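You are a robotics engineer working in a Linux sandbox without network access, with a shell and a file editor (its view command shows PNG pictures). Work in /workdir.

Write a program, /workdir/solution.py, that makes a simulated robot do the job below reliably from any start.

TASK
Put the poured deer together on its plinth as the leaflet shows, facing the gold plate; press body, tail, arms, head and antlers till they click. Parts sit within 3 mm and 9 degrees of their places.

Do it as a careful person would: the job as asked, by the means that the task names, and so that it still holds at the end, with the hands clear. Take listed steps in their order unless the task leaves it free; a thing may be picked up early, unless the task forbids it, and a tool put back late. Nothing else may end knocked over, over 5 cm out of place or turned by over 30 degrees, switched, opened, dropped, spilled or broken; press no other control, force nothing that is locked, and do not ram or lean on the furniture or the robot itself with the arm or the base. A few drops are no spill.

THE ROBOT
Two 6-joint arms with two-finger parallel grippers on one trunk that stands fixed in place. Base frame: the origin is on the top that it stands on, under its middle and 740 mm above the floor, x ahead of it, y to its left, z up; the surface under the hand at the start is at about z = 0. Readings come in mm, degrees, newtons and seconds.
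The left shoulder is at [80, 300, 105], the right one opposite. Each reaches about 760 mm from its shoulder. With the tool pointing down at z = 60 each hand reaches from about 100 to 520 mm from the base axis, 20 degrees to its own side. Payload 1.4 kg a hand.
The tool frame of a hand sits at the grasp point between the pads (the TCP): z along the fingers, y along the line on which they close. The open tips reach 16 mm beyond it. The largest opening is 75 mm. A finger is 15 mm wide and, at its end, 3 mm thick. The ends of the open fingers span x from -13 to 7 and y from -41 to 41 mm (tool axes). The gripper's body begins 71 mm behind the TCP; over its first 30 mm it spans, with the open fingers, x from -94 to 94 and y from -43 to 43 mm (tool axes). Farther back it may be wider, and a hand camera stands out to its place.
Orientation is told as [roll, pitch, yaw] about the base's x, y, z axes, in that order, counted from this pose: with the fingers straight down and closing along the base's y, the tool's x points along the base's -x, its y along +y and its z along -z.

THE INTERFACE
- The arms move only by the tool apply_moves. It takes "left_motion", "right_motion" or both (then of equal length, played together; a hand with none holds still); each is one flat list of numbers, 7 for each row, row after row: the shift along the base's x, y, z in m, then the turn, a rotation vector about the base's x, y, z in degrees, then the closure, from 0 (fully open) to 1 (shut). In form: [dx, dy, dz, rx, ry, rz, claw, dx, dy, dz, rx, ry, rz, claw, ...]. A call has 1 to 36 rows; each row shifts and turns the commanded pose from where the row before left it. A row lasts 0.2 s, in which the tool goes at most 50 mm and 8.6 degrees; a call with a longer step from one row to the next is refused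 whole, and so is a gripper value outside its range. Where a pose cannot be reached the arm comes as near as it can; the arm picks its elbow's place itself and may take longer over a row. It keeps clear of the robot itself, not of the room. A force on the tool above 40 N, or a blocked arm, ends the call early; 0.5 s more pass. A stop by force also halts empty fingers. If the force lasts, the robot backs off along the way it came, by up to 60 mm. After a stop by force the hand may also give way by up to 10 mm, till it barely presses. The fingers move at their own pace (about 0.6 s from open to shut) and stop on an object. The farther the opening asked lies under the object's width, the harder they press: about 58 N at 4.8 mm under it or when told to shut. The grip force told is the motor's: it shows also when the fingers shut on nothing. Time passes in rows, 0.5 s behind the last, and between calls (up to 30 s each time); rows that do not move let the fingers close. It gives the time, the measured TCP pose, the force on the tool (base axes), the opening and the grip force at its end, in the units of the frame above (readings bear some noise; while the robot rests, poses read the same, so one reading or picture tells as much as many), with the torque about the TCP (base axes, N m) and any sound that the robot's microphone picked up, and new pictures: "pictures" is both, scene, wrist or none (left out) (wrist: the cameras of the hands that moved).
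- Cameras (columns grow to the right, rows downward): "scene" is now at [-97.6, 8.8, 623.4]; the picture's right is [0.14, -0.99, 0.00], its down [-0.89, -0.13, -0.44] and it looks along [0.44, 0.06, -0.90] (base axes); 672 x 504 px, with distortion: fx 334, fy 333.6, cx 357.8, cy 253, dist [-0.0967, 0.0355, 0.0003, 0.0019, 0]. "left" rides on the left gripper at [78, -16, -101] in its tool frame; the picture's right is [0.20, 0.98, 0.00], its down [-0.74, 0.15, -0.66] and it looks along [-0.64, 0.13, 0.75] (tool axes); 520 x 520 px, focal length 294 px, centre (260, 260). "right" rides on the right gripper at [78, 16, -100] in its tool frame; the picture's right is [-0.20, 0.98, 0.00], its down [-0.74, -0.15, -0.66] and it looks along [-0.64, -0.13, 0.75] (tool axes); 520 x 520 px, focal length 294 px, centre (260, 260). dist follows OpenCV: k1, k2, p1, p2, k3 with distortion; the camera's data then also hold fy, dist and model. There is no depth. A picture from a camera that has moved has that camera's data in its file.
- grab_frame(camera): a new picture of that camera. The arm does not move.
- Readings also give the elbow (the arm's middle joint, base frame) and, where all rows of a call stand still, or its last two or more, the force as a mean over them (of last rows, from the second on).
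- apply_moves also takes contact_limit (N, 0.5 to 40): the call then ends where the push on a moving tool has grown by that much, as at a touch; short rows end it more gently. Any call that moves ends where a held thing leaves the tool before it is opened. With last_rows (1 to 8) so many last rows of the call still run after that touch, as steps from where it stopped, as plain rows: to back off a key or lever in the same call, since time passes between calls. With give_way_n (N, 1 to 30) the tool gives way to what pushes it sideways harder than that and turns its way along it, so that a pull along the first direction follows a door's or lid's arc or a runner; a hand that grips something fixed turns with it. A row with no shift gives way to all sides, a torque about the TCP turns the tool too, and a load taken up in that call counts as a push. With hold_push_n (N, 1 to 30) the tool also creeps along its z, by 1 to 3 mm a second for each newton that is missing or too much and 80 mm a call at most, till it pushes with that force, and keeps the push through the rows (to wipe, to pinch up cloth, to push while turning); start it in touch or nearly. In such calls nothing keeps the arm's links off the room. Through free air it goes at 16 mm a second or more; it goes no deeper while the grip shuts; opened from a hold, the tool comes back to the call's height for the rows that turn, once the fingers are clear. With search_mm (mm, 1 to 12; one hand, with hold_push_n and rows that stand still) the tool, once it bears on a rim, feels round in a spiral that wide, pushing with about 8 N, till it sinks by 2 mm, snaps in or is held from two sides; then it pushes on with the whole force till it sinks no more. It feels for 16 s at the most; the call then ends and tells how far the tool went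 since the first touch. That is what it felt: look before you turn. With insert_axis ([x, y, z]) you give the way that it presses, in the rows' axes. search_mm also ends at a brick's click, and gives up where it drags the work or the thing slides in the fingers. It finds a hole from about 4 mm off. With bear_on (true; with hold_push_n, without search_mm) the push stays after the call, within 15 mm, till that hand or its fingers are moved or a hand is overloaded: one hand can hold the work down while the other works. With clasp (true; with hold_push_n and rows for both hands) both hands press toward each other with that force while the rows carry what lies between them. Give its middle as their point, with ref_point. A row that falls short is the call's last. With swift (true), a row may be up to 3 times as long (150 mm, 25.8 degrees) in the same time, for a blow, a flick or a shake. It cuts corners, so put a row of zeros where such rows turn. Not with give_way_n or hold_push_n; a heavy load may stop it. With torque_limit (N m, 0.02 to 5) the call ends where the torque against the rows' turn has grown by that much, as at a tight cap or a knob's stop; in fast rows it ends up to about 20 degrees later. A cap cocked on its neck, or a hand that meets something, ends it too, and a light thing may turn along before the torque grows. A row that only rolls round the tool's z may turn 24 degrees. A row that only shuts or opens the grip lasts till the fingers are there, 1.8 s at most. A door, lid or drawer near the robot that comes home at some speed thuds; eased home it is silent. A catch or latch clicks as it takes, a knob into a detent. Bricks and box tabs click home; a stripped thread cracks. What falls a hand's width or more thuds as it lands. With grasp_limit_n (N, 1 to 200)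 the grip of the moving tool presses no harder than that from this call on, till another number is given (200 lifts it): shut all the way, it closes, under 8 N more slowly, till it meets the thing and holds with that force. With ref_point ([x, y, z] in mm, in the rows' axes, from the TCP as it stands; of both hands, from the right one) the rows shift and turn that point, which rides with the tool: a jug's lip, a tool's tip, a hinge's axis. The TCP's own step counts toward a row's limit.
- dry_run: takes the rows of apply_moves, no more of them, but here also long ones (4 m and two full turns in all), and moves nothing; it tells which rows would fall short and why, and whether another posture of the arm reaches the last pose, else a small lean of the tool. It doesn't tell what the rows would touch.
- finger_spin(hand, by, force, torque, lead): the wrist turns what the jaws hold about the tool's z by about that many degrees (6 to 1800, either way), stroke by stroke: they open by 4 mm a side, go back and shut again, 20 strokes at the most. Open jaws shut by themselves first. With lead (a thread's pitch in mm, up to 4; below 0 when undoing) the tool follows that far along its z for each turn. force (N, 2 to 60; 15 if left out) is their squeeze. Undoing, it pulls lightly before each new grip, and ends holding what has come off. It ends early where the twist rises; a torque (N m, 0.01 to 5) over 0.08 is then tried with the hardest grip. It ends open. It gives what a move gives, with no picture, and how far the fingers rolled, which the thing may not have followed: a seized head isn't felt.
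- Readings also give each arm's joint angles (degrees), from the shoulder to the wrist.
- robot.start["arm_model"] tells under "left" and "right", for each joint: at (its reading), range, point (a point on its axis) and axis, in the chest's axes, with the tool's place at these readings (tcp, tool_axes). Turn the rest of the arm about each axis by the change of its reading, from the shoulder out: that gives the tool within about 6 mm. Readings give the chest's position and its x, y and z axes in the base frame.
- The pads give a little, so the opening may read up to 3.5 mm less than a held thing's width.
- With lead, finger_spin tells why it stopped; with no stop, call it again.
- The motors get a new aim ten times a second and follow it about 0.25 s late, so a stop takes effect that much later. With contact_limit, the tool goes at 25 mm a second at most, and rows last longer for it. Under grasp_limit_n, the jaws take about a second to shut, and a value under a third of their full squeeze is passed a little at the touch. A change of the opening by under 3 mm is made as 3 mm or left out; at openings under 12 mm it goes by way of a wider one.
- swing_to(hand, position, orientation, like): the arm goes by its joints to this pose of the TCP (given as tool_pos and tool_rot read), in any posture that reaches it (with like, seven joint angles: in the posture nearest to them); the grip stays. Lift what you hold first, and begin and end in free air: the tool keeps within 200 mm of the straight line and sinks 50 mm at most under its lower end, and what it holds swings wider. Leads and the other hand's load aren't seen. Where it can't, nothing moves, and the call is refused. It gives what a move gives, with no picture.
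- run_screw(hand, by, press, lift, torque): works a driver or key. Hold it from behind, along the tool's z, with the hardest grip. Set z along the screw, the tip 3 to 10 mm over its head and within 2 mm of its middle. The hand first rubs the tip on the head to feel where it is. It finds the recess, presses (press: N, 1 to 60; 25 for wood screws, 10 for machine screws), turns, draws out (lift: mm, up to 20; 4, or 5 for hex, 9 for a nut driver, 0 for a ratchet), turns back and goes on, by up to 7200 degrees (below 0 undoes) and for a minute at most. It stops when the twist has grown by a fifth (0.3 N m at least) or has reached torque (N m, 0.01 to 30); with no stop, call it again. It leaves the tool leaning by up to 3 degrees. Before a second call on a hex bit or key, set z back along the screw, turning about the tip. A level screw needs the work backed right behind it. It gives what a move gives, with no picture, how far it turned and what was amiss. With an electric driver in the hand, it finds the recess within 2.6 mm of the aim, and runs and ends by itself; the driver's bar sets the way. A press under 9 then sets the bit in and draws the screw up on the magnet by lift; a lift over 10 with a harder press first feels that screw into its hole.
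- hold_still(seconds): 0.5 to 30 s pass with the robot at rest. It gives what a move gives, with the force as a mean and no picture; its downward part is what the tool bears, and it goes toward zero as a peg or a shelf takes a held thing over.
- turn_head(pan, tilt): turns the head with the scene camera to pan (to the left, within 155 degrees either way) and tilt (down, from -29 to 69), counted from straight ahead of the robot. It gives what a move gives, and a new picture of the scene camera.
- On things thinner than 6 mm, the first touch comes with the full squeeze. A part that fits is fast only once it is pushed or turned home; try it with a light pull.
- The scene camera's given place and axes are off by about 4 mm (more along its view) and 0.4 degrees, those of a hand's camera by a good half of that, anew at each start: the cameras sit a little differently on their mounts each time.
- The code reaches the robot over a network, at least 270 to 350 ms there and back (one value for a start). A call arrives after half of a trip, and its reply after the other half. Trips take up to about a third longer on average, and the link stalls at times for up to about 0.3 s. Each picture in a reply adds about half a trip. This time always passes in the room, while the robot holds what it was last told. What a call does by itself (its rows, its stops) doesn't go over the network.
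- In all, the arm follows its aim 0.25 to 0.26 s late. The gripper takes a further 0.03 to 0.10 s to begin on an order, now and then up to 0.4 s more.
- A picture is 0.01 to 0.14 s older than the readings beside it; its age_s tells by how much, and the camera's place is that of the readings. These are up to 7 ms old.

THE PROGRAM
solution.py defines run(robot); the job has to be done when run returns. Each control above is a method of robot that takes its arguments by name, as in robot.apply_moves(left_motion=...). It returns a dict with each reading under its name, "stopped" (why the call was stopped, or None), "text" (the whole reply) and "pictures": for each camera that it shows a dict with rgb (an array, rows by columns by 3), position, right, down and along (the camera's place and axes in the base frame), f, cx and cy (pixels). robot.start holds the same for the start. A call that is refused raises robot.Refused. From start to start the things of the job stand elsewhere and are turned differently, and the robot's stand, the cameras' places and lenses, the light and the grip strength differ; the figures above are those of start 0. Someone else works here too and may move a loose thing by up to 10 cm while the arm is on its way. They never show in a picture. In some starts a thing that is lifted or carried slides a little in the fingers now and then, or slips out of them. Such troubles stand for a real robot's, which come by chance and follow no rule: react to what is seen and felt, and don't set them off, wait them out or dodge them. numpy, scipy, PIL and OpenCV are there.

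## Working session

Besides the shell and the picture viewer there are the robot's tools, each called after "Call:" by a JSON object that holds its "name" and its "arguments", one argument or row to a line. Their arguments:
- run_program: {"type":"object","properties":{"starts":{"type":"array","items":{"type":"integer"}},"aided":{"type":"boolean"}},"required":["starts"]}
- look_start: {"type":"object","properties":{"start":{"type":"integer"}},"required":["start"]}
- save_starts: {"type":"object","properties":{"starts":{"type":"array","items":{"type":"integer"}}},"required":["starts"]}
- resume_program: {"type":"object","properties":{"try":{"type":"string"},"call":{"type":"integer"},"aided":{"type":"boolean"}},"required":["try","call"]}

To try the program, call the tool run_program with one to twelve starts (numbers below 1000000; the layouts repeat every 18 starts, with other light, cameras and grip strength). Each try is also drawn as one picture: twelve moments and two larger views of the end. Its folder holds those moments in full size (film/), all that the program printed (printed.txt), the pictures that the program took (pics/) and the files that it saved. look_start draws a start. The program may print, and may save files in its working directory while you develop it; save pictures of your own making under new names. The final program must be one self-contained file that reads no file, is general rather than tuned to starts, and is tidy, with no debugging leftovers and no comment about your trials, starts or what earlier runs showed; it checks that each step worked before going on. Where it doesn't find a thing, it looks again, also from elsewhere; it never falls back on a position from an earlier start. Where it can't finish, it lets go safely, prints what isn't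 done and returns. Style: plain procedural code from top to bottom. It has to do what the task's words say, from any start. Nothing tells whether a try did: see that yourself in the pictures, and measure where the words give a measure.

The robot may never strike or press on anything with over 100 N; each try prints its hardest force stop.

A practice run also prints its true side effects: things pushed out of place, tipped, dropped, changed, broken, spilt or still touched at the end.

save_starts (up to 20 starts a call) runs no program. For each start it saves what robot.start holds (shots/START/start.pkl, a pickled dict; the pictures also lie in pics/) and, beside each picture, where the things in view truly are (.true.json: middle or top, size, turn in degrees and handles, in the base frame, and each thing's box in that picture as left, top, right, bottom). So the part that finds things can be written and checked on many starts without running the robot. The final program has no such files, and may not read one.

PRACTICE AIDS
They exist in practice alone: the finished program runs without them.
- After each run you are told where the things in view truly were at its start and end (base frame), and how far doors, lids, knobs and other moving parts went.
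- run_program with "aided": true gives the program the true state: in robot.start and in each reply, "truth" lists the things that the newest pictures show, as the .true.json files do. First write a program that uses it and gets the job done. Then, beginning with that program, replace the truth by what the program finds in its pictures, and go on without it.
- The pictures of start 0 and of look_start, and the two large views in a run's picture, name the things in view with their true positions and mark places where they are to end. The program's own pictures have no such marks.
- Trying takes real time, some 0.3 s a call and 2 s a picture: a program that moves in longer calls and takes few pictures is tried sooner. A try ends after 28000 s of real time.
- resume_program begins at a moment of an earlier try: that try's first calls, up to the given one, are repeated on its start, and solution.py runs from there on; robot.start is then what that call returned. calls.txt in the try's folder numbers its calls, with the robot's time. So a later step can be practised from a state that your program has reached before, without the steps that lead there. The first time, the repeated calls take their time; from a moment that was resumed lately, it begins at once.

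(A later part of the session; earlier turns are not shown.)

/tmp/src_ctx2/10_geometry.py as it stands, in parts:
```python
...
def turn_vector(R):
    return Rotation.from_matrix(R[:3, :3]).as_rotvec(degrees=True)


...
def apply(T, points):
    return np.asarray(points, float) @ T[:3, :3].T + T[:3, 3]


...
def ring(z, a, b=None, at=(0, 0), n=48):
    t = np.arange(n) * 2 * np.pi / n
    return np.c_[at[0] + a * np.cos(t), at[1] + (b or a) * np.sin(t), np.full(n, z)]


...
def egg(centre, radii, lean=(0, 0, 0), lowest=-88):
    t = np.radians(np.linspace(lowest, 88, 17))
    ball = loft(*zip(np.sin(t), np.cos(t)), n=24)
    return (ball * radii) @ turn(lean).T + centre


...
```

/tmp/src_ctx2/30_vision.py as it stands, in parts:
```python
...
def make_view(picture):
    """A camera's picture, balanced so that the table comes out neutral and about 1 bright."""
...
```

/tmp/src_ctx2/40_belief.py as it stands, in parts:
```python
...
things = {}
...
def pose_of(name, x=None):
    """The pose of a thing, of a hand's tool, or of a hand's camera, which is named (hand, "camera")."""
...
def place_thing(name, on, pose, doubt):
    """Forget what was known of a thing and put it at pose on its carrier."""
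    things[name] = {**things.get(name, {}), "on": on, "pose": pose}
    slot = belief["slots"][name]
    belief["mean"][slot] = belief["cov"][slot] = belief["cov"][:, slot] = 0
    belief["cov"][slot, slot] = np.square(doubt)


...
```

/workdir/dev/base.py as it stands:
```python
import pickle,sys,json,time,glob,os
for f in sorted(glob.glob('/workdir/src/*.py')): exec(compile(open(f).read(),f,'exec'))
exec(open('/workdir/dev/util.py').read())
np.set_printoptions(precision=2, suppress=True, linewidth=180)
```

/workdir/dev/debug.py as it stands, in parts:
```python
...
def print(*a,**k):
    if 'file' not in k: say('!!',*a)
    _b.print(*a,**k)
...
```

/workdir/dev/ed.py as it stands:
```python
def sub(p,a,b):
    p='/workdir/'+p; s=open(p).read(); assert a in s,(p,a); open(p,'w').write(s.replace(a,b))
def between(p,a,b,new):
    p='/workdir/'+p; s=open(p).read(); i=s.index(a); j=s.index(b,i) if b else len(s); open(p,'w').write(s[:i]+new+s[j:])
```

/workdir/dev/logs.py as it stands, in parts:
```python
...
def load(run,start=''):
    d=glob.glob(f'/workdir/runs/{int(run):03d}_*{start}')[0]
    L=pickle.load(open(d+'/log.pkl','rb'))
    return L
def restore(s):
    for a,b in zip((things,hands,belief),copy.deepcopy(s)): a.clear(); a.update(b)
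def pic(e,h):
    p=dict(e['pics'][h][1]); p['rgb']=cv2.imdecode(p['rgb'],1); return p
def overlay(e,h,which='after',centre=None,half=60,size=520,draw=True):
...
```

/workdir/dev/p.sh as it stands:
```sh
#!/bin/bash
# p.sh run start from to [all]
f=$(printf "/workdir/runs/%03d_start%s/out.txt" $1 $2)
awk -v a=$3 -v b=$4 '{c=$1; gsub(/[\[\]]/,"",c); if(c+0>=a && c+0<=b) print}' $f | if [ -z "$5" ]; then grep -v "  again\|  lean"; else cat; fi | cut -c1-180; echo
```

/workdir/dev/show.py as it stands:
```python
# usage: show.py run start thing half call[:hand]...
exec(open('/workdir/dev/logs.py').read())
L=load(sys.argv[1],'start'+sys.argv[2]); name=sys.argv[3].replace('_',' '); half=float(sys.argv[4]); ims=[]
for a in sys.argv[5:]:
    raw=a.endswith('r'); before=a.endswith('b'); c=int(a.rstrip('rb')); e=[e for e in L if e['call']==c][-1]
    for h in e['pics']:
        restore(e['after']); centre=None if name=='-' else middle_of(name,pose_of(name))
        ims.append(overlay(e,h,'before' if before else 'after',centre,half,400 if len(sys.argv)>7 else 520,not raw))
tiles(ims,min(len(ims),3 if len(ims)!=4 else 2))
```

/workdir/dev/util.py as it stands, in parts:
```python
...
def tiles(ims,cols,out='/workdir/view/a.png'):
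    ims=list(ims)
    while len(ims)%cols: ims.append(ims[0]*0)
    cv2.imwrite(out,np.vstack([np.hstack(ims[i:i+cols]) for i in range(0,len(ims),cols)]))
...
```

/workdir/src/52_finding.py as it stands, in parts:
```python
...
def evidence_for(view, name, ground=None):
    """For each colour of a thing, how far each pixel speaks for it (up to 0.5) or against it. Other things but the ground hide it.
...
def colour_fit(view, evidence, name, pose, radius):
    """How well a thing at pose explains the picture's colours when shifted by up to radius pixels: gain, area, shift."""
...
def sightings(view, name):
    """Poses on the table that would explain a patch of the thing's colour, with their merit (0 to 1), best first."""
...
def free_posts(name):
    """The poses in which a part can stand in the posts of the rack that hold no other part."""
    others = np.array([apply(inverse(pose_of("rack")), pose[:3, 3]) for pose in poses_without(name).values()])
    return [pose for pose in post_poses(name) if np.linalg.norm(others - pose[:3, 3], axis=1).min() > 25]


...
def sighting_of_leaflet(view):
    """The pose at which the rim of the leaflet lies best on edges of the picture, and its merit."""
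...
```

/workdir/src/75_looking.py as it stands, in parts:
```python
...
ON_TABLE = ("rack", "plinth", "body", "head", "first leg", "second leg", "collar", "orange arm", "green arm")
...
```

View /workdir/view/a.png

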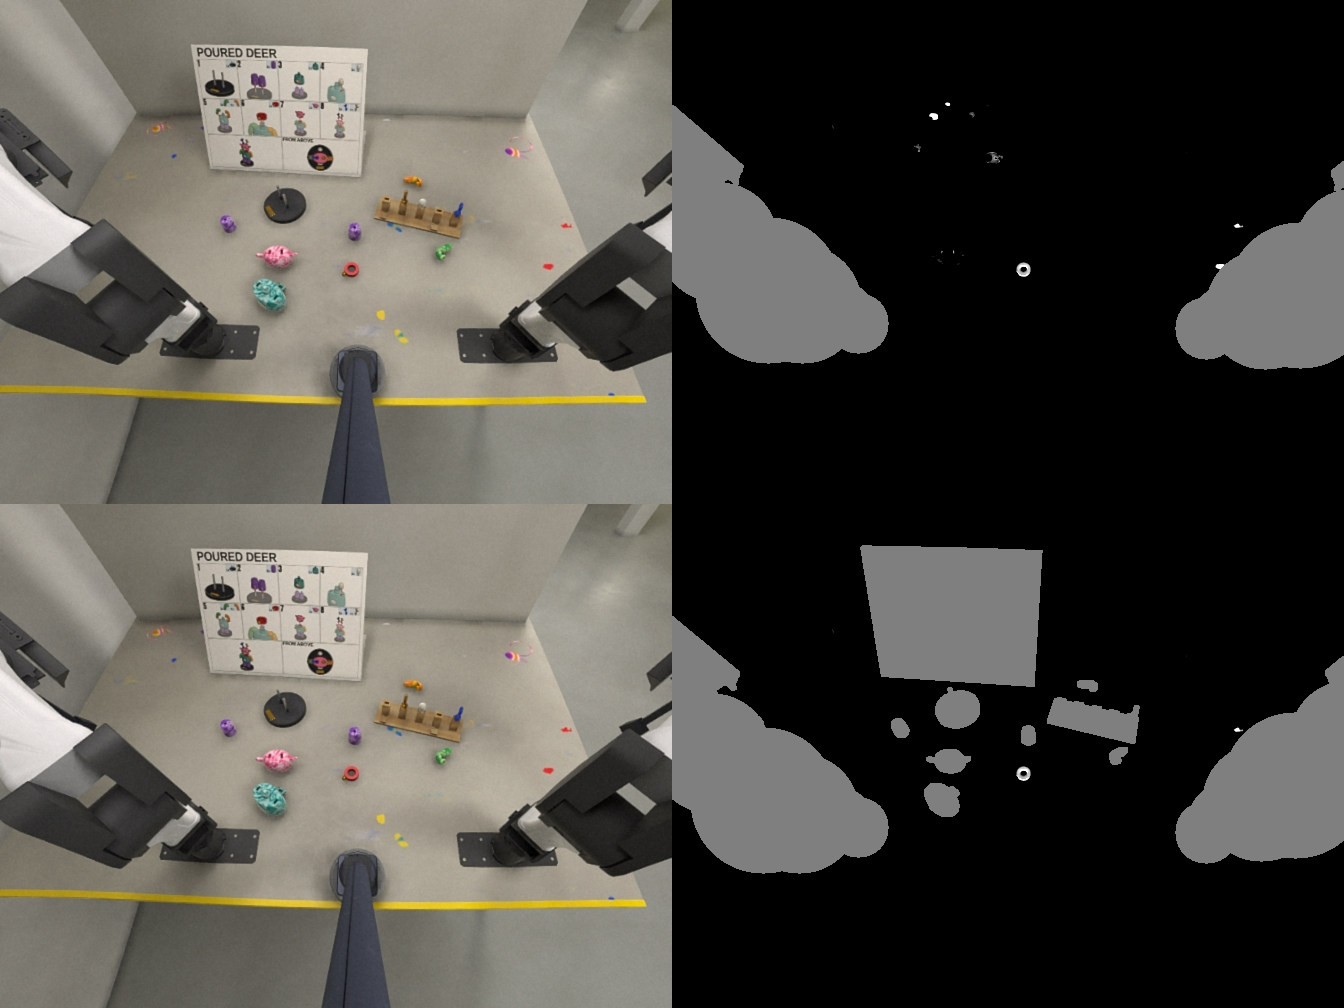

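```bash
cd /workdir && grep -n -A3 "def collar_shape" /tmp/src_before_fallen/20_shapes.py; grep -n "collar" /tmp/src_before_fallen/{30,40,50,52,75}*.py | cut -c1-220; sed -n '/def colour_fit/,/^def shifted/p' /tmp/src_before_fallen/5*.py /tmp/src_before_fallen/3*.py | head -50; grep -n "seek collar" -A3 runs/028_start13/out.txt | head; cat dev/tfind.py
```

```text
36:def collar_shape():
37-    return make_shape([("red", loft((0, 15.8), (12, 15.8))), ("brass", egg((0, -19.6, 6.2), (5.2,) * 3))])
38-
39-
/tmp/src_before_fallen/75_looking.py:3:ON_TABLE = ("rack", "plinth", "body", "head", "first leg", "second leg", "collar", "orange arm", "green arm")
def colour_fit(view, evidence, name, pose, radius):
    """How well a thing at pose explains the picture's colours when shifted by up to radius pixels: gain, area, shift."""
    shape, T = SHAPES[name], inverse(view["pose"]) @ pose
    corners = apply(T, shape["corners"])
    pixels = project(view, corners)
    low, high = np.floor(pixels.min(0)).astype(int), np.ceil(pixels.max(0)).astype(int) + 1
    size = np.array(view["rgb"].shape[1::-1])
    if corners[:, 2].min() < 20 or (high < 0).any() or (low > size).any() or (high - low).max() > 700:
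        return -np.inf, 1, np.zeros(2)
    colours, eye = list(evidence), inverse(T)[:3, 3]
    labels = np.zeros((high - low)[::-1], np.uint8)
    main = [piece for piece in shape["pieces"] if piece["colour"] == colours[0]]
    under, over = [], []
    for piece in shape["pieces"]:
        if piece["colour"] in colours[1:]:
            nearest = shape["corners"][piece["index"][np.argmin(corners[piece["index"], 2])]][None]
            enter, leave = ray_span(main[0]["planes"], eye, nearest)
            (under if enter[0] < min(leave[0], 1 - 2 / np.linalg.norm(eye)) else over).append(piece)
    for piece in under + main + over:
        paint(labels, view, corners[piece["index"]], colours.index(piece["colour"]) + 1, low)
    gain = 0
    for number, colour in enumerate(colours):
        window = cv2.warpAffine(evidence[colour], np.c_[np.eye(2), radius - low], tuple((high - low + 2 * radius).tolist()))
        gain = gain + cv2.matchTemplate(window, (labels == number + 1).astype(np.float32), cv2.TM_CCORR)
    _, best, _, at = cv2.minMaxLoc(gain)
    return best, max((labels > 0).sum(), 1), np.array(at) - radius


def shifted_to(view, name, pose, pixel):
22:[26] seek collar
23-[34] look l left:87 coll:98 body:93 sele:92 head:89 rack:84
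24-[34] seek blue antler
25-[37] look r right:95 grar:98 blan:100 orar:100 rack:78
--
512:[883] seek collar
513-[889]   again collar [0.99, 0.99, 0.97] up [0.03, -0.01, -1.0] moved [ 0.2 -0.1 -1.6 -1.6 -5.1 -2.2]
514-[889]   again collar [1.0, 0.98, 0.97] up [-0.03, 0.01, 1.0] moved [ 0.6 -0.  -1.5  1.2 -2.7  0.4]
515-[889]   again collar [0.66, 0.58, 0.65] up [0.66, -0.03, 0.75] moved [ 1.1 -0.6 -2.7 -4.7 -4.4 -0.9]
exec(open('/workdir/dev/base.py').read())
for s in map(int,sys.argv[1:]):
    st=pickle.load(open(f'shots/{s}/start.pkl','rb')); start_belief(st); t0=time.time()
    tr=truth_all(start_truth(s)); v=make_view(st['pictures']['scene']); line=[]
    for n in ('leaflet','rack','plinth','body','head','first leg','second leg','collar','orange arm','green arm'):
        f=sightings(v,n) if n!='leaflet' else [sighting_of_leaflet(v)]
        if not f: line.append(n[:3]+' none'); continue
        m,P=f[0]; c=[tr[k][1] for k in tr if kind_of(k)=='leg'] if 'leg' in n else [tr[n][1]] if n in tr else [np.eye(4)]
        d=min((difference(P,T) for T in c),key=lambda d:np.linalg.norm(d[:3]))
        line.append(f"{n[:3]} {m:.2f}/{f[1][0] if len(f)>1 else 0:.1f} {np.linalg.norm(d[:3]):.0f} {np.linalg.norm(d[3:]) if 'leg' not in n else angle_between(P[:3,2],UP):.0f}°")
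        if m>0.3: place_thing(n,None,P,np.ones(6))
    for n in ('tail','gold antler','blue antler'):
        m,P=sighting_on_rack(v,n); d=difference(pose_of('rack')@P,tr['rack'][1]@tr[n][1]); line.append(f"{n[:3]} {m:.2f} {np.linalg.norm(d[:3]):.0f} {np.linalg.norm(d[3:]):.0f}°")
    print(s,'|'.join(line),int(time.time()-t0),flush=True)
```

```bash
cd /workdir && export OMP_NUM_THREADS=1 OPENBLAS_NUM_THREADS=1 && python - <<'E'
exec(open('dev/ed.py').read())
sub('src/20_shapes.py','''("brass", egg((0, -19.6, 6.2), (5.2,) * 3))])''','''("brass", egg((0, -19.6, 6.2), (5.2,) * 3))],
                      [(None, ring(z, 7.5, n=16)) for z in (0, 12)])''')
E
cat > /tmp/t.py <<'E'
exec(open('/workdir/dev/logs.py').read())
for d in sorted(glob.glob('/workdir/runs/02[6789]_*'))[int(sys.argv[1])::2]:
    if not os.path.exists(d+'/scenes.pkl'): continue
    S=pickle.load(open(d+'/scenes.pkl','rb'))
    if not S: continue
    c,snap,p=S[0]; restore(snap); things.clear(); p=dict(p); p['rgb']=cv2.imdecode(p['rgb'],1); v=make_view(p); v['changed']=1
    place_thing('leaflet',None,sighting_of_leaflet(v)[1],np.zeros(6)); line=d[-12:]
    for n in ON_TABLE:
        f=sightings(v,n); line+=f" {n[:3]} {f[0][0] if f else -9:.2f}/{f[1][0] if len(f)>1 else 0:.1f}"
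        if f and f[0][0]>0.2: place_thing(n,None,f[0][1],np.ones(6))
    print(line,flush=True)
E
(python /tmp/t.py 0 > /tmp/s0.txt 2>&1 &); python /tmp/t.py 1; sleep 10; cat /tmp/s0.txt
python - <<'E'
import pickle
M=pickle.load(open('/workdir/runs/029_start6/moves.pkl','rb'))
for c,k,kw,r in M:
    if r.get('heard'): print(c,r['heard'])
E
```

```text
s/026_start1 rac 0.77/0.0 pli 0.93/0.1 bod 0.82/0.0 hea 0.84/-0.3 fir 0.84/0.8 sec 0.79/0.0 col 0.59/0.0 ora 0.58/0.0 gre 0.86/0.0
s/026_start4 rac 0.75/0.0 pli 0.94/0.4 bod 0.90/0.0 hea 0.75/-0.3 fir 0.89/0.9 sec 0.87/0.0 col 0.71/0.0 ora 0.60/0.0 gre 0.89/0.0
s/026_start7 rac 0.74/0.0 pli 0.96/-0.3 bod 0.92/0.0 hea 0.88/-0.3 fir 0.90/0.8 sec 0.79/0.0 col 0.52/0.0 ora 0.64/0.0 gre 0.91/0.0
/028_start12 rac 0.75/0.0 pli 0.31/0.1 bod 0.91/0.0 hea 0.87/-0.3 fir 0.92/0.9 sec 0.90/0.0 col 0.68/0.0 ora 0.72/0.0 gre 0.88/0.0
/028_start16 rac 0.74/0.0 pli 0.92/0.1 bod 0.89/0.0 hea 0.89/-0.4 fir 0.91/0.9 sec 0.89/0.0 col 0.57/0.0 ora 0.66/0.0 gre 0.88/0.0
s/028_start8 rac 0.76/0.0 pli 0.94/0.0 bod 0.88/0.0 hea 0.87/-0.3 fir 0.87/0.9 sec 0.86/0.0 col 0.50/0.0 ora 0.55/0.0 gre 0.90/0.0
/029_start13 rac 0.71/0.0 pli 0.93/0.4 bod 0.88/0.0 hea 0.86/-0.3 fir 0.80/0.8 sec 0.78/0.0 col 0.43/0.0 ora 0.54/0.0 gre 0.87/0.0
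/029_start17 rac 0.76/0.0 pli 0.96/0.0 bod 0.94/0.0 hea 0.87/-0.3 fir 0.90/0.9 sec 0.87/0.0 col 0.65/0.0 ora 0.75/0.0 gre 0.90/0.0
s/029_start6 rac 0.74/0.0 pli 0.85/0.2 bod 0.92/0.0 hea 0.86/-0.3 fir 0.87/0.9 sec 0.86/0.0 col 0.49/0.0 ora 0.62/0.0 gre 0.87/0.0
s/026_start0 rac 0.70/0.0 pli 0.89/0.3 bod 0.88/0.0 hea 0.83/-0.3 fir 0.86/0.8 sec 0.85/0.0 col 0.35/0.0 ora 0.64/0.0 gre 0.90/0.0
/026_start10 rac 0.75/0.0 pli 0.59/0.2 bod 0.89/0.0 hea 0.83/0.0 fir 0.87/0.8 sec 0.78/0.0 col 0.65/0.0 ora 0.59/0.0 gre 0.87/0.0
s/026_start5 rac 0.72/0.0 pli 0.91/0.2 bod 0.87/0.0 hea 0.79/0.0 fir 0.86/0.0 sec -9.00/0.0 col 0.57/0.0 ora 0.66/0.0 gre 0.84/0.0
/028_start13 rac 0.72/0.0 pli 0.93/0.4 bod 0.88/0.0 hea 0.85/-0.3 fir 0.82/0.8 sec 0.77/0.0 col 0.42/0.0 ora 0.54/0.0 gre 0.85/0.0
s/028_start6 rac 0.73/0.0 pli 0.85/0.2 bod 0.92/0.0 hea 0.86/-0.3 fir 0.87/0.9 sec 0.86/0.0 col 0.49/0.0 ora 0.62/0.0 gre 0.88/0.0
s/028_start9 rac 0.75/0.0 pli 0.94/0.0 bod 0.88/0.0 hea 0.82/-0.1 fir 0.88/0.8 sec 0.81/0.0 col 0.57/0.0 ora 0.62/0.0 gre 0.91/0.0
/029_start15 rac 0.73/0.0 pli 0.92/0.2 bod 0.90/0.0 hea 0.57/-0.3 fir 0.89/0.9 sec 0.88/0.0 col 0.70/0.0 ora 0.53/-0.4 gre 0.84/0.0
s/029_start2 rac 0.75/0.0 pli 0.97/0.2 bod 0.90/0.0 hea 0.68/-0.3 fir 0.89/0.9 sec 0.88/0.0 col 0.68/0.0 ora 0.66/0.0 gre 0.90/0.0
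s/029_start9 rac 0.75/0.0 pli 0.94/0.0 bod 0.87/0.0 hea 0.82/-0.1 fir 0.89/0.8 sec 0.80/0.0 col 0.56/0.0 ora 0.61/0.0 gre 0.90/0.0
176 snap
```

```bash
cd /workdir && dev/p.sh 29 6 162 200 all | cut -c1-170; for s in 9 2 17 15; do echo == $s; grep "DROP\|FALLEN\|!!\|clue\|settled" runs/029_start$s/out.txt | cut -c1-200 | head -42; done
```

```text
[162] look r right:96 body:95 plin:94 sele:98 goan:95 coll:100
[162] plan body left to PRESS 0.8 pad [-0.  0. 52.] tilt 15  0s
[166] look l left:70 body:98 plin:95 file:100
[168] look l left:77 body:94 plin:87 coll:100 file:100
[170] look l left:78 body:94 plin:85 coll:100 file:94
[172] grip body [ 0.3 -0.2 -0.1 -0.3 -0.3  0. ] 45.6 44.1
[173]   lean 12 F [0.2, 0.0, 12.5] w 44.1 drift [-0.  -0.2 -0.7] moved [-0.3  0.7 -2.1  0.5 -0.   0.1]
[174]   lean 17 F [-0.1, -0.7, 17.8] w 44.1 drift [ 0.2 -0.1 -0.1] moved [-0.4  1.5 -2.8  0.4 -0.2  0.2]
[175]   lean 22 F [0.0, -0.5, 22.8] w 44.1 drift [-0.8  2.1 -1.5] moved [-1.1  3.5 -4.8  1.3  0.1  0.2]
[176]   ~ heard: snap
[176]   lean 27 F [0.1, -0.3, 25.4] w 44.1 drift [-1.6  2.4 -4.6] moved [-1.8  3.9 -9.9  1.9  0.3  0.2]
[177]   lean 31 F [-0.6, 0.9, 31.4] w 44.1 drift [-1.2  2.2 -2. ] moved [ -1.4   4.5 -11.    1.6   0.4   0.1]
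[178]   lean 35 F [-0.1, -0.8, 36.4] w 44.1 drift [-1.4  1.9 -2.1] moved [ -1.8   4.5 -11.5   1.8   0.3   0.1]
[179]   lean 2 F [-0.9, 1.7, 2.4] w 44.1 drift [ 1.4 -0.   3.7] moved [ 1.   0.5 -2.1 -0.2 -0.3  0.4]
[180] look l body:93 plin:84 coll:100 file:100
[183] look l left:80 body:94 plin:89 coll:100 file:98
[183] left body on plinth [-0.2 -0.1 -0.7  0.   0.   0.4]
[183] !! body: the body does not click
[190] look r body:90 right:83 plin:56 orar:95 sele:68 file:64
[192] look r right:93 body:94 plin:72 sele:95 goan:88 coll:100
[194] look r right:92 body:97 plin:100 sele:97 goan:89 coll:100
[194] plan body right to PRESS 0.8 pad [-0.  1. 52.] tilt 0  0s
[197] look r body:97 right:89 plin:94 orar:100 sele:100
[200] look r body:95 right:95 plin:95 orar:100 sele:100 file:100

== 9
[59] DROP first leg from [384.2 187.7  59.7] up [-0. -0.  1.]
[61] !! first leg: the first leg has slipped out of the left hand
[70] clue first leg [274.9 151.   15.6] scene
[76]   settled 3 fit 0.97 lead 0.39
[76] FALLEN first leg True [268.8 149.6  16.4] up [0.9, 0.43, -0.08] tilt 94 low 0.6 None truth [([270.0, 147.0, 15.0], 94, -166.0)] 16s
[161] DROP body from [363.5 -52.9  90.5] up [0.1 0.  1. ]
[163] !! body: the body has slipped out of the right hand
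[172] clue body [456.4 -32.5  31. ] scene
[178]   settled 3 fit 0.92 lead 0.36
[178] FALLEN body True [450.4 -30.8  28.8] up [0.0, -0.91, -0.41] tilt 114 low -1.3 None truth [([455.0, -30.0, 20.0], 114, -60.0)] 55s
[244] DROP tail from [ 363.1 -304.6  110.7] up [-0.  0.  1.]
[246] !! tail: the tail has slipped out of the right hand
[256] clue tail [ 408.9 -332.5    8.2] scene
[262]   settled 3 fit 0.53 lead 0.01
[264]   settled 4 fit 0.60 lead 0.03
[266]   settled 5 fit 0.85 lead 0.10
[266] FALLEN tail True [ 366.8 -306.9   50.9] up [0.02, -0.02, 1.0] tilt 1 low 35.4 None truth [([367.0, -309.0, 51.0], 0, -115.0)] 123s
[305] !! tail: the tail is not where it should be
[321] clue tail [ 377.1 -140.4    8.9] scene
[327]   settled 3 fit 0.96 lead 0.17
[327] FALLEN tail True [ 371.5 -140.5    7.3] up [-0.26, 0.97, -0.01] tilt 90 low -0.9 None truth [([371.0, -143.0, 8.0], 90, 12.0)] 34s
[327] !! tail: there is no way to take hold of the tail
[335] clue tail [ 377.  -140.5    8.9] scene
[341]   settled 3 fit 0.99 lead 0.14
[341] FALLEN tail True [ 371.4 -140.8    7.4] up [-0.27, 0.96, -0.02] tilt 91 low -0.8 None truth [([371.0, -143.0, 8.0], 90, 12.0)] 29s
[341] !! tail: there is no way to take hold of the tail
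[349] clue tail [ 377.4 -141.2    8.2] scene
[355]   settled 3 fit 0.98 lead 0.18
[355] FALLEN tail True [ 371.7 -140.9    7.3] up [-0.2, 0.98, 0.01] tilt 89 low -0.9 None truth [([371.0, -143.0, 8.0], 90, 12.0)] 28s
[355] !! tail: there is no way to take hold of the tail
[363] clue tail [ 377.1 -140.6    8.9] scene
[369]   settled 3 fit 0.98 lead 0.13
[369] FALLEN tail True [ 371.9 -141.1    7.2] up [-0.19, 0.98, 0.0] tilt 89 low -0.9 None truth [([371.0, -143.0, 8.0], 90, 12.0)] 26s
[369] !! tail: there is no way to take hold of the tail
[377] clue tail [ 377.1 -140.4    8.9] scene
[383]   settled 3 fit 1.00 lead 0.15
[383] FALLEN tail True [ 372.  -141.3    7.3] up [-0.17, 0.98, -0.01] tilt 90 low -0.8 None truth [([371.0, -143.0, 8.0], 90, 12.0)] 25s
[383] !! tail: there is no way to take hold of the tail
[383] !! Stopping: the tail could not be brought home.
[386] !! Not done: tail, orange arm, green arm, collar, head, gold antler, blue antler.
== 2
[84] DROP first leg from [300.5 -10.8  85.8] up [ 0.1 -0.1  1. ]
[86] !! first leg: the first leg has slipped out of the left hand
[95] clue first leg [357.1 -97.8  15.6] scene
[101]   settled 3 fit 0.95 lead 0.31
[101] FALLEN first leg True [357.3 -99.9  15.7] up [-1.0, 0.05, -0.07] tilt 94 low -0.1 None truth [([362.0, -98.0, 15.0], 94, 39.0)] 13s
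[198] !! body: the left hand does not get round the body
[221] DROP body from [336.6 207.4  85.7] up [0.1 0.2 1. ]
[223] !! body: the body has slipped out of the left hand
[232] clue body [306.5 226.7  36. ] scene
[238]   settled 3 fit 0.88 lead 0.33
[238] FALLEN body True [306.4 225.2  33.9] up [-0.74, -0.61, 0.28] tilt 73 low -0.7 None truth [([303.0, 228.0, 35.0], 74, 90.0)] 50s
[324] DROP tail from [ 364.3 -263.2   85.8] up [-0.  0.  1.]
[326] !! tail: the tail has slipped out of the right hand
[336] clue tail [ 222.3 -327.     9.5] scene
[342]   settled 3 fit 0.96 lead 0.32
[342] FALLEN tail True [ 217.7 -326.9    9.8] up [-0.68, -0.7, -0.21] tilt 102 low -0.2 None truth [([225.0, -325.0, 9.0], 103, -71.0)] 24s
[342] !! tail: there is no way to take hold of the tail
[350] clue tail [ 222.2 -327.2    9.5] scene
[356]   settled 3 fit 0.97 lead 0.40
[356] FALLEN tail True [ 217.7 -326.8    9.9] up [-0.69, -0.7, -0.21] tilt 102 low -0.1 None truth [([225.0, -325.0, 9.0], 103, -71.0)] 23s
[356] !! tail: there is no way to take hold of the tail
[364] clue tail [ 222.3 -327.     9.5] scene
[370]   settled 3 fit 0.96 lead 0.36
[370] FALLEN tail True [ 217.8 -326.7    9.9] up [-0.69, -0.69, -0.22] tilt 102 low -0.2 None truth [([225.0, -325.0, 9.0], 103, -71.0)] 21s
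[370] !! tail: there is no way to take hold of the tail
[378] clue tail [ 222.3 -327.2    9.5] scene
[384]   settled 3 fit 0.97 lead 0.27
[384] FALLEN tail True [ 218.  -326.9    9.9] up [-0.7, -0.68, -0.22] tilt 102 low -0.2 None truth [([225.0, -325.0, 9.0], 103, -71.0)] 17s
[384] !! tail: there is no way to take hold of the tail
[392] clue tail [ 222.3 -327.2    9.5] scene
[398]   settled 3 fit 0.94 lead 0.33
[398] FALLEN tail True [ 217.8 -326.6    9.8] up [-0.69, -0.7, -0.21] tilt 102 low -0.2 None truth [([225.0, -325.0, 9.0], 103, -71.0)] 22s
[398] !! tail: there is no way to take hold of the tail
[398] !! Stopping: the tail could not be brought home.
[401] !! Not done: tail, orange arm, green arm, collar, head, gold antler, blue antler.
== 17
[60] DROP first leg from [346.  154.6  83.2] up [-0. -0.  1.]
[62] !! first leg: the first leg has slipped out of the left hand
[71] clue first leg [397.  118.4  15.6] scene
[77]   settled 3 fit 0.98 lead 0.46
[77] FALLEN first leg True [388.2 115.2  15.4] up [-0.97, 0.22, -0.08] tilt 94 low -0.4 None truth [([388.0, 117.0, 15.0], 94, 148.0)] 15s
[188] DROP body from [338.7 218.8  97. ] up [0.  0.1 1. ]
[190] !! body: the body has slipped out of the left hand
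[200] clue body [373.2 228.6  36. ] scene
[206]   settled 3 fit 0.93 lead 0.31
[206] FALLEN body True [367.9 233.3  30.6] up [0.72, -0.69, -0.08] tilt 94 low -0.8 None truth [([368.0, 234.0, 26.0], 95, -77.0)] 59s
[341] DROP tail from [460.1 186.8  92. ] up [0. 0. 1.]
[343] !! tail: the tail has slipped out of the left hand
[358] !! tail: the tail is not where it should be
[371] !! tail: the tail is not where it should be
[401] !! tail: the tail does not click
[415] !! tail: the tail is not where it should be
[450] !! tail: the tail does not click
[463] clue tail [481.3 194.    8.2] scene
[469]   settled 3 fit 0.70 lead 0.15
[471]   settled 4 fit 0.63 lead 0.09
[473]   settled 5 fit 0.73 lead 0.06
[475]   settled 6 fit 0.98 lead 0.00
[475] FALLEN tail True [464.2 187.3  73.7] up [0.0, 0.04, 1.0] tilt 2 low 58.1 None truth [([463.0, 190.0, 74.0], 0, -69.0)] 150s
[475] !! tail: there is no way to take hold of the tail
[483] clue tail [476.8 184.4   8.2] scene
[489]   settled 3 fit 0.76 lead 0.03
[491]   settled 4 fit 0.77 lead 0.09
[491] FALLEN tail True [464.1 186.8  79.7] up [0.13, 0.1, -0.99] tilt 170 low 64.2 None truth [([463.0, 190.0, 74.0], 0, -69.0)] 53s
[491] !! tail: there is no way to take hold of the tail
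[499] clue tail [476.8 184.4   8.2] scene
[507]   settled 3 fit 0.78 lead 0.01
[511]   settled 4 fit 0.79 lead 0.17
[511] FALLEN tail True [464.6 187.2  78.8] up [0.05, 0.01, -1.0] tilt 176 low 63.3 None truth [([463.0, 190.0, 74.0], 0, -69.0)] 57s
[511] !! tail: there is no way to take hold of the tail
[519] clue tail [481.3 194.    8.2] scene
[525]   settled 3 fit 0.73 lead 0.05
[527]   settled 4 fit 0.68 lead 0.02
[531]   settled 5 fit 0.74 lead 0.04
[535]   settled 6 fit 0.92 lead 0.13
[535] FALLEN tail True [464.2 187.4  73.5] up [-0.02, 0.06, 1.0] tilt 3 low 57.9 None truth [([463.0, 190.0, 74.0], 0, -69.0)] 143s
[540] !! tail: the tail is not where it should be
[540] !! Stopping: the tail could not be brought home.
== 15
[88] clue tail [ 451.3 -264.7    8.2] scene
[96]   settled 3 fit 0.77 lead 0.13
[96] FALLEN tail True [ 410.2 -249.2   50.5] up [-0.19, -0.12, 0.98] tilt 12 low 35.2 None truth [([407.0, -246.0, 51.0], 6, -61.0)] 19s
[113] DROP first leg from [365.2 -65.5 113. ] up [ 0. -0.  1.]
[115] !! first leg: the first leg has slipped out of the left hand
[124] clue first leg [377.5 -64.2  15.6] scene
[130]   settled 3 fit 0.94 lead 0.21
[130] FALLEN first leg True [366.4 -65.8  31.8] up [0.0, -0.0, 1.0] tilt 0 low 13.8 None truth [([364.0, -64.0, 32.0], 0, -152.0)] 15s
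[211] DROP body from [356.1 -19.3 103.3] up [-0.3  0.1  1. ]
[213] !! body: the body has slipped out of the left hand
[223] clue body [353.2 -13.1 136.4] None
[227] FALLEN body False [352.8 -33.5 102.7] up [-0.26, 0.11, 0.96] tilt 16 low 62.9 None truth [] 1s
[247] !! body: the body is nowhere to be seen
[255] clue body [353.2 -13.1 136.4] None
[259] FALLEN body False [352.8 -33.5 102.7] up [-0.26, 0.11, 0.96] tilt 16 low 62.9 None truth [] 1s
[279] !! body: the body is nowhere to be seen
[287] clue body [353.2 -13.1 136.4] None
[291] FALLEN body False [352.8 -33.5 102.7] up [-0.26, 0.11, 0.96] tilt 16 low 62.9 None truth [] 1s
[311] !! body: the body is nowhere to be seen
[319] clue body [353.2 -13.1 136.4] None
[323] FALLEN body False [352.8 -33.5 102.7] up [-0.26, 0.11, 0.96] tilt 16 low 62.9 None truth [] 1s
[343] !! body: the body is nowhere to be seen
[351] clue body [353.2 -13.1 136.4] None
[355] FALLEN body False [352.7 -33.5 102.7] up [-0.26, 0.11, 0.96] tilt 16 low 62.9 None truth [] 1s
[375] !! body: the body is nowhere to be seen
[375] !! Stopping: the body could not be brought home.
[378] !! Not done: body, tail, orange arm, green arm, collar, head, gold antler, blue antler.
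```

```bash
cd /workdir && export OMP_NUM_THREADS=1 OPENBLAS_NUM_THREADS=1 && dev/p.sh 29 15 28 100 | cut -c1-170; for s in 2 6 9 17; do grep -A4 "seek tail" runs/029_start$s/out.txt | head -5 | cut -c1-130; done
```

```text
[28] look l left:90 file:96
[28] seek gold antler
[31] look r right:91 plin:99 goan:89 rack:69
[31] look r right:91 plin:100 goan:90 rack:69
[31] seek blue antler
[33] look r right:94 blan:99 orar:100 rack:93
[33] look r right:94 blan:99 orar:100 rack:92
[33] seek tail
[35] look r right:85 goan:94 blan:100 orar:100 rack:88
[35] look r right:84 goan:94 blan:100 tail:97 orar:100 rack:88
[37] look r right:95 goan:99 blan:84 tail:90 rack:85
[37] look r right:95 goan:97 blan:84 rack:78
[39] look r right:96 plin:59 goan:91 blan:99 rack:77
[39] look r right:96 plin:60 goan:91 blan:99 tail:90 rack:82
[41] look r right:94 goan:95 tail:92 blan:95 rack:86
[58] look l left:92
[60] look l left:91
[63] look l left:92
[65] look l left:92
[78] look r right:96 blan:96 orar:100 goan:69 rack:83
[80] look r right:93 plin:97 goan:95 rack:90
[82] look r right:96 goan:83 blan:100 orar:83 rack:59
[84] look r right:96 blan:98 orar:98 rack:84
[86] seek tail
[88] clue tail [ 451.3 -264.7    8.2] scene
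[96]   settled 3 fit 0.77 lead 0.13
[96] FALLEN tail True [ 410.2 -249.2   50.5] up [-0.19, -0.12, 0.98] tilt 12 low 35.2 None truth [([407.0, -246.0, 51.0], 6, -61.0)] 19s
[99] plan first leg left to plinth 1.0 pad [ 0. -1. 17.] tilt 29 30 3s

[39] seek tail
[41] look r right:96 goan:89 blan:100 tail:93 rack:87
[41] look r right:97 goan:89 blan:100 tail:90 rack:79
[43] look r right:92 goan:96 tail:100 blan:94 rack:90
[43] look r right:92 goan:95 tail:100 blan:94 rack:91
[35] seek tail
[37] look r right:95 blan:79 goan:97 coll:98 tail:100 rack:82
[37] look r right:95 blan:85 goan:99 coll:98 tail:97 rack:82
[40] plan first leg left to plinth 0.2 pad [-1.  1. 17.] tilt 0 0 3s
[43] look l left:93 file:100 orar:100 sele:100
[35] seek tail
[37] look r right:93 goan:96 grar:98 tail:95 rack:92
[37] look r right:93 goan:95 grar:100 tail:100 rack:88
[39] look r right:97 goan:95 orar:100 tail:84 blan:100 rack:90
[39] look r right:97 goan:94 orar:100 tail:84 blan:100 rack:88
[41] seek tail
[43] look r right:96 goan:95 blan:100 tail:92 rack:86
[43] look r right:96 goan:95 blan:100 tail:90 rack:86
[46] plan first leg left to plinth 0.2 pad [-1.  1. 17.] tilt 0 0 2s
[49] look l plin:97 left:89 body:97 file:100 grar:97 coll:100
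```

```bash
cd /workdir && export OMP_NUM_THREADS=1 OPENBLAS_NUM_THREADS=1 && cat > /tmp/t.py <<'E'
exec(open('/workdir/dev/logs.py').read())
L=load(29,'start15'); ims=[]
for c in (35,37,39,41):
    for e in [e for e in L if e['call']==c]:
        restore(e['after']); print(c,things['tail']['on'],things['tail']['pose'][:3,3].round(1),turn_vector(things['tail']['pose']).round())
        ims.append(overlay(e,'right','after',apply(pose_of('rack'),(0,0,50)),55,380,True))
    ims.append(overlay(e,'right','after',apply(pose_of('rack'),(0,0,50)),55,380,False))
    e=[e for e in L if e['call']==c][0]; restore(e['after']); v=make_view(pic(e,'right')); v['pose']=pose_of(('right','camera')); ev=evidence_for(v,'tail','rack')
    print([(int(p[0,3]),int(p[0,0]),round(2*g/a,2)) for p in free_posts('tail') for g,a,_ in [colour_fit(v,ev,'tail',pose_of('rack')@p,2)]])
tiles(ims,3)
E
python /tmp/t.py
```

```text
35 rack [ 0.  0. 44.] [0. 0. 0.]
35 rack [-0.  -0.1 44. ] [ -1.   0. 180.]
[(-42, 1, np.float64(-0.71)), (-42, -1, np.float64(-0.94)), (0, 1, np.float64(0.2)), (0, -1, np.float64(1.27)), (84, 1, -inf), (84, -1, -inf)]
37 rack [ 0.2 -0.1 44.2] [   1.   -1. -180.]
37 rack [84.  0. 44.] [0. 0. 0.]
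[(-42, 1, np.float64(-0.74)), (-42, -1, np.float64(-0.99)), (0, 1, np.float64(-0.72)), (0, -1, np.float64(-0.48)), (84, 1, np.float64(0.03)), (84, -1, np.float64(0.01))]
39 rack [84.  0. 44.] [0. 0. 0.]
39 rack [-0.1 -0.1 44.1] [ -1.   2. 180.]
[(-42, 1, np.float64(-0.29)), (-42, -1, np.float64(-0.08)), (0, 1, np.float64(0.02)), (0, -1, np.float64(0.94)), (84, 1, np.float64(-0.88)), (84, -1, np.float64(-0.84))]
41 rack [-0.2 -0.2 44.2] [ -0.   2. 180.]
[(-42, 1, np.float64(-0.71)), (-42, -1, np.float64(-0.77)), (0, 1, np.float64(-0.92)), (0, -1, np.float64(-0.59)), (84, 1, np.float64(-0.86)), (84, -1, np.float64(-0.93))]
```

View /workdir/view/a.png

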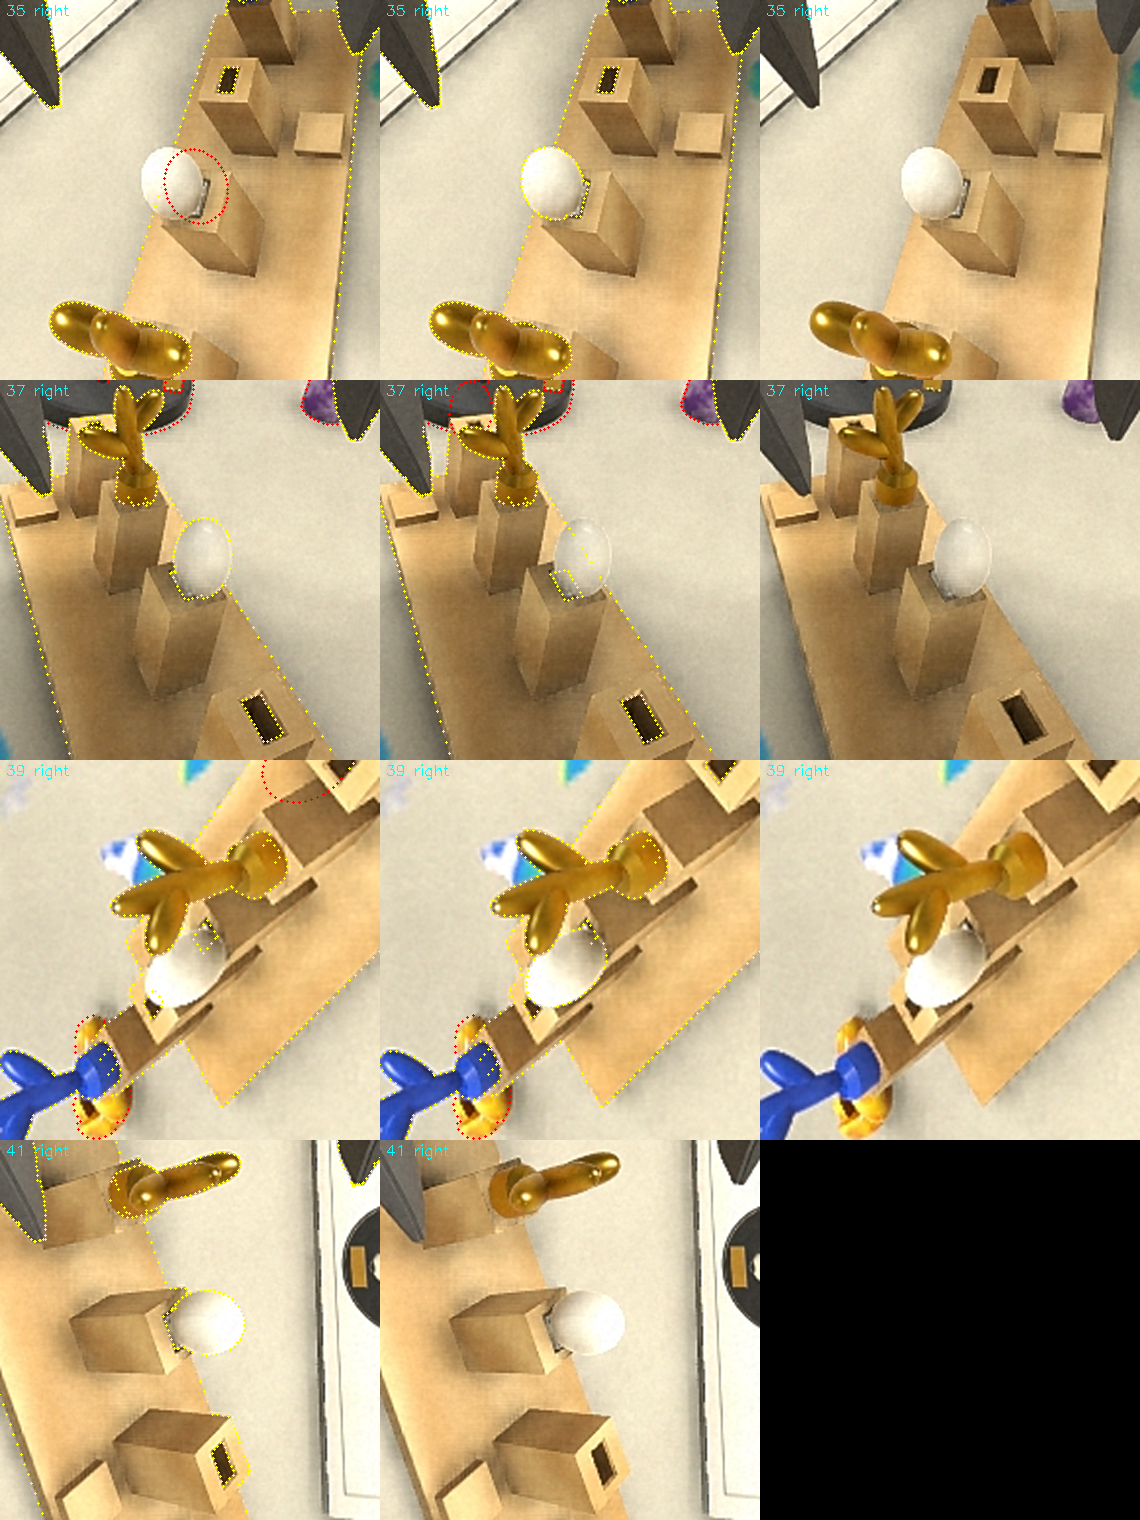

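```bash
cd /workdir && export OMP_NUM_THREADS=1 OPENBLAS_NUM_THREADS=1 && dev/p.sh 29 17 336 450 | cut -c1-150; dev/p.sh 29 9 266 306 | cut -c1-150
```

```text
[338] grip tail [ 0.1  0.4  1.2 -0.2 -0.1  0.1] 19.1 17.6
[340] look l goan:98 plin:100 tail:98 blan:100 sele:100 rack:91
[340] plan tail left to body 0.5 pad [-2.  2. 14.] tilt 20 21 0s
[341] DROP tail from [460.1 186.8  92. ] up [0. 0. 1.]
[343] !! tail: the tail has slipped out of the left hand
[351] look l left:91 body:89 plin:73 file:100 coll:100 sele:100
[353] look l left:91 body:90 plin:84 file:93 coll:100 tail:98
[353] plan tail left to PRESS 4.3 pad [-0.  3. 14.] tilt 12  0s
[356] look l left:87 body:95 plin:90 sele:100 file:94 tail:100
[358] look l body:95 left:86 plin:87 sele:97 file:96
[358] !! tail: the tail is not where it should be
[366] look l left:91 plin:74 body:95 file:100 coll:100 tail:92 sele:94
[368] look l left:89 body:94 plin:81 file:98 coll:100 tail:95
[368] plan tail left to PRESS 7.9 pad [-0.  3. 14.] tilt 12  0s
[371] look l body:98 left:85 plin:87 sele:100 file:95
[371] !! tail: the tail is not where it should be
[379] look l left:92 plin:76 body:95 file:98 coll:100 tail:88 sele:94
[381] look l left:91 body:90 plin:80 file:98 coll:100 tail:100
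[381] plan tail left to PRESS 10.4 pad [-2.  4. 14.] tilt 18  0s
[384] look l left:77 body:99 plin:56 tail:96
[388] look l body:97 left:60 plin:61 tail:100
[390] grip tail [ 0.6  0.   0.4  0.1 -0.3  0.1] 19.1 17.4
[394]   ~ heard: snap
[398] look l body:98 plin:64 tail:94
[401] look l left:71 body:92 plin:63 tail:100
[401] left tail on body [-0.3  0.2  0.4 -1.8  2.9 -0.9]
[401] !! tail: the tail does not click
[408] look l left:92 plin:73 body:94 file:100 coll:100 tail:90 sele:94
[410] look l body:92 left:92 file:85 plin:87 sele:83
[412] look l left:96 body:94 plin:78 file:98 tail:100 coll:100
[412] plan tail left to PRESS 13.6 pad [-0.  3. 14.] tilt 13  0s
[415] look l body:99 left:80 plin:98 sele:91 file:96
[415] !! tail: the tail is not where it should be
[423] look l left:92 plin:74 body:92 file:96 coll:100 tail:96 sele:93
[425] look l body:90 left:90 file:88 plin:83 sele:77
[427] look l left:95 body:95 plin:78 file:100 tail:97 coll:100
[427] plan tail left to PRESS 15.9 pad [-2.  4. 14.] tilt 16  0s
[430] look l left:76 body:94 plin:56 tail:96
[432] look l body:98 left:60 plin:66 tail:95
[439] grip tail [-0.3  0.6 -0.9  0.1  0.1 -0. ] 19.1 17.3
[447] look l body:98 plin:58 tail:100
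[450] look l left:81 body:91 plin:64 tail:100
[450] left tail on body [-0.6  0.3  0.2 -1.7  3.7 -4.6]
[450] !! tail: the tail does not click

[266]   settled 5 fit 0.85 lead 0.10
[266] FALLEN tail True [ 366.8 -306.9   50.9] up [0.02, -0.02, 1.0] tilt 1 low 35.4 None truth [([367.0, -309.0, 51.0], 0, -115.0)] 123s
[266] plan tail right to body 2.0 pad [-0.  5. 14.] tilt 30 30 0s
[269] look r right:91 blan:100 goan:92 orar:98 tail:83 rack:92
[271] look r right:92 blan:100 goan:92 tail:71 rack:92
[274] look r right:93 blan:99 goan:83 tail:92 rack:89
[279] grip tail [-0.3 -0.1 -0.2 -0.   0.2  0. ] 18.0 16.5
[281] look r blan:99 goan:91 tail:68 rack:92
[281] look r blan:99 goan:92 tail:86 rack:92
[281] held tail 0.86 moved [ 5.7 -0.9 -1.6  1.4 35.8 -2.2]
[281] plan tail right to rack 11.5 pad [ 0.  8. 12.] tilt 30 65 0s
[283] look r goan:92 body:85 tail:77 rack:90
[283] look r goan:94 body:85 tail:92 rack:89
[283] held tail 0.92 moved [ -7.6   0.2   0.7   3.1 -51.7   0.8]
[285] look r body:94 goan:96 sele:92 plin:100 tail:95 file:100 rack:89
[290] look lr left:86 grar:88 body:91 plin:86 goan:94 tail:71 sele:98 file:100 rack:88
[290] link {('left', 'tail'): np.float64(0.58), ('right', 'tail'): np.float64(0.97)}
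[290] link {('left', 'tail'): np.float64(0.61), ('right', 'tail'): np.float64(0.84)}
[290] link {('left', 'tail'): np.float64(0.64), ('right', 'tail'): np.float64(0.83)}
[290] link {('left', 'tail'): np.float64(0.62), ('right', 'tail'): np.float64(0.62)}
[290] link {('left', 'tail'): np.float64(0.74), ('right', 'tail'): np.float64(0.86)}
[290] link {('left', 'tail'): np.float64(0.56), ('right', 'tail'): np.float64(0.5)}
[290] link {('left', 'tail'): np.float64(0.63), ('right', 'tail'): np.float64(0.88)}
[290] look lr left:86 grar:88 body:92 plin:86 goan:95 tail:78 sele:98 file:100 rack:93
[290] held tail 0.78 moved [ 6.8 -0.1 -0.  -0.8 41.8 -0.1]
[294] look lr left:86 grar:85 body:88 plin:79 goan:92 sele:86 tail:64 file:63 rack:93
[294] link {('left', 'tail'): np.float64(0.64), ('right', 'tail'): np.float64(0.67)}
[294] link {('right', 'tail'): np.float64(0.65)}
[294] link {('left', 'tail'): np.float64(0.5), ('right', 'tail'): np.float64(0.76)}
[294] link {('left', 'tail'): np.float64(0.71), ('right', 'tail'): np.float64(0.8)}
[294] link {('left', 'tail'): np.float64(0.46), ('right', 'tail'): np.float64(0.66)}
[294] link {('right', 'tail'): np.float64(0.82)}
[294] link {}
[294] look lr left:86 grar:85 body:88 plin:79 goan:92 sele:88 tail:72 file:63 rack:93
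[294] held tail 0.72 moved [ -7.3   0.3   1.5   0.3 -39.2   0.7]
[297] look lr left:87 grar:91 body:91 plin:90 goan:98 tail:73 sele:98 file:100 rack:87
[297] link {('left', 'tail'): np.float64(0.6), ('right', 'tail'): np.float64(0.92)}
[297] link {('left', 'tail'): np.float64(0.62), ('right', 'tail'): np.float64(0.89)}
[297] link {('left', 'tail'): np.float64(0.64), ('right', 'tail'): np.float64(0.8)}
[297] link {('left', 'tail'): np.float64(0.52), ('right', 'tail'): np.float64(0.68)}
[297] link {('left', 'tail'): np.float64(0.63), ('right', 'tail'): np.float64(0.76)}
[297] link {('left', 'tail'): np.float64(0.46)}
[297] link {('left', 'tail'): np.float64(0.54), ('right', 'tail'): np.float64(0.88)}
[297] held tail 0.73 moved [-0.1 -0.   0.1  0.  -0.7 -0.2]
[297] above [-1.1  0.  12.7 -0.2 -0.6  0.5]
[298]   ~ stopped in row 9 (right hand): touch
[298] down [-1.7  0.   8.3 -0.3  0.1  0.5] F [0.0, -0.4, 0.1]
[300] above [0.  0.  1.8 0.  0.  0. ]
[301]   ~ stopped in row 4 (right hand): touch
[301] down [-0.2  1.   1.9 -0.1 -0.1  0.1] F [1.1, 0.0, 1.0]
[302] look lr left:86 grar:88 body:92 plin:85 goan:98 sele:100 tail:89 file:97 rack:91
[302] link {('left', 'tail'): np.float64(0.84), ('right', 'tail'): np.float64(0.93)}
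[302] link {('left', 'tail'): np.float64(0.95), ('right', 'tail'): np.float64(0.86)}
[302] link {('left', 'tail'): np.float64(0.64), ('right', 'tail'): np.float64(0.75)}
[302] link {('left', 'tail'): np.float64(0.82), ('right', 'tail'): np.float64(0.71)}
[302] link {('left', 'tail'): np.float64(0.71), ('right', 'tail'): np.float64(0.82)}
[302] link {('left', 'tail'): np.float64(0.57)}
[302] link {('left', 'tail'): np.float64(0.63), ('right', 'tail'): np.float64(0.75)}
[305] look lr right:88 left:85 grar:89 body:91 plin:79 goan:96 sele:97 file:100 rack:91
[305] !! tail: the tail is not where it should be
```

```bash
cd /workdir && export OMP_NUM_THREADS=1 OPENBLAS_NUM_THREADS=1 && python dev/show.py 29 17 tail 40 351 351r 358 358r 371 371r
```

```text
(no output)
```

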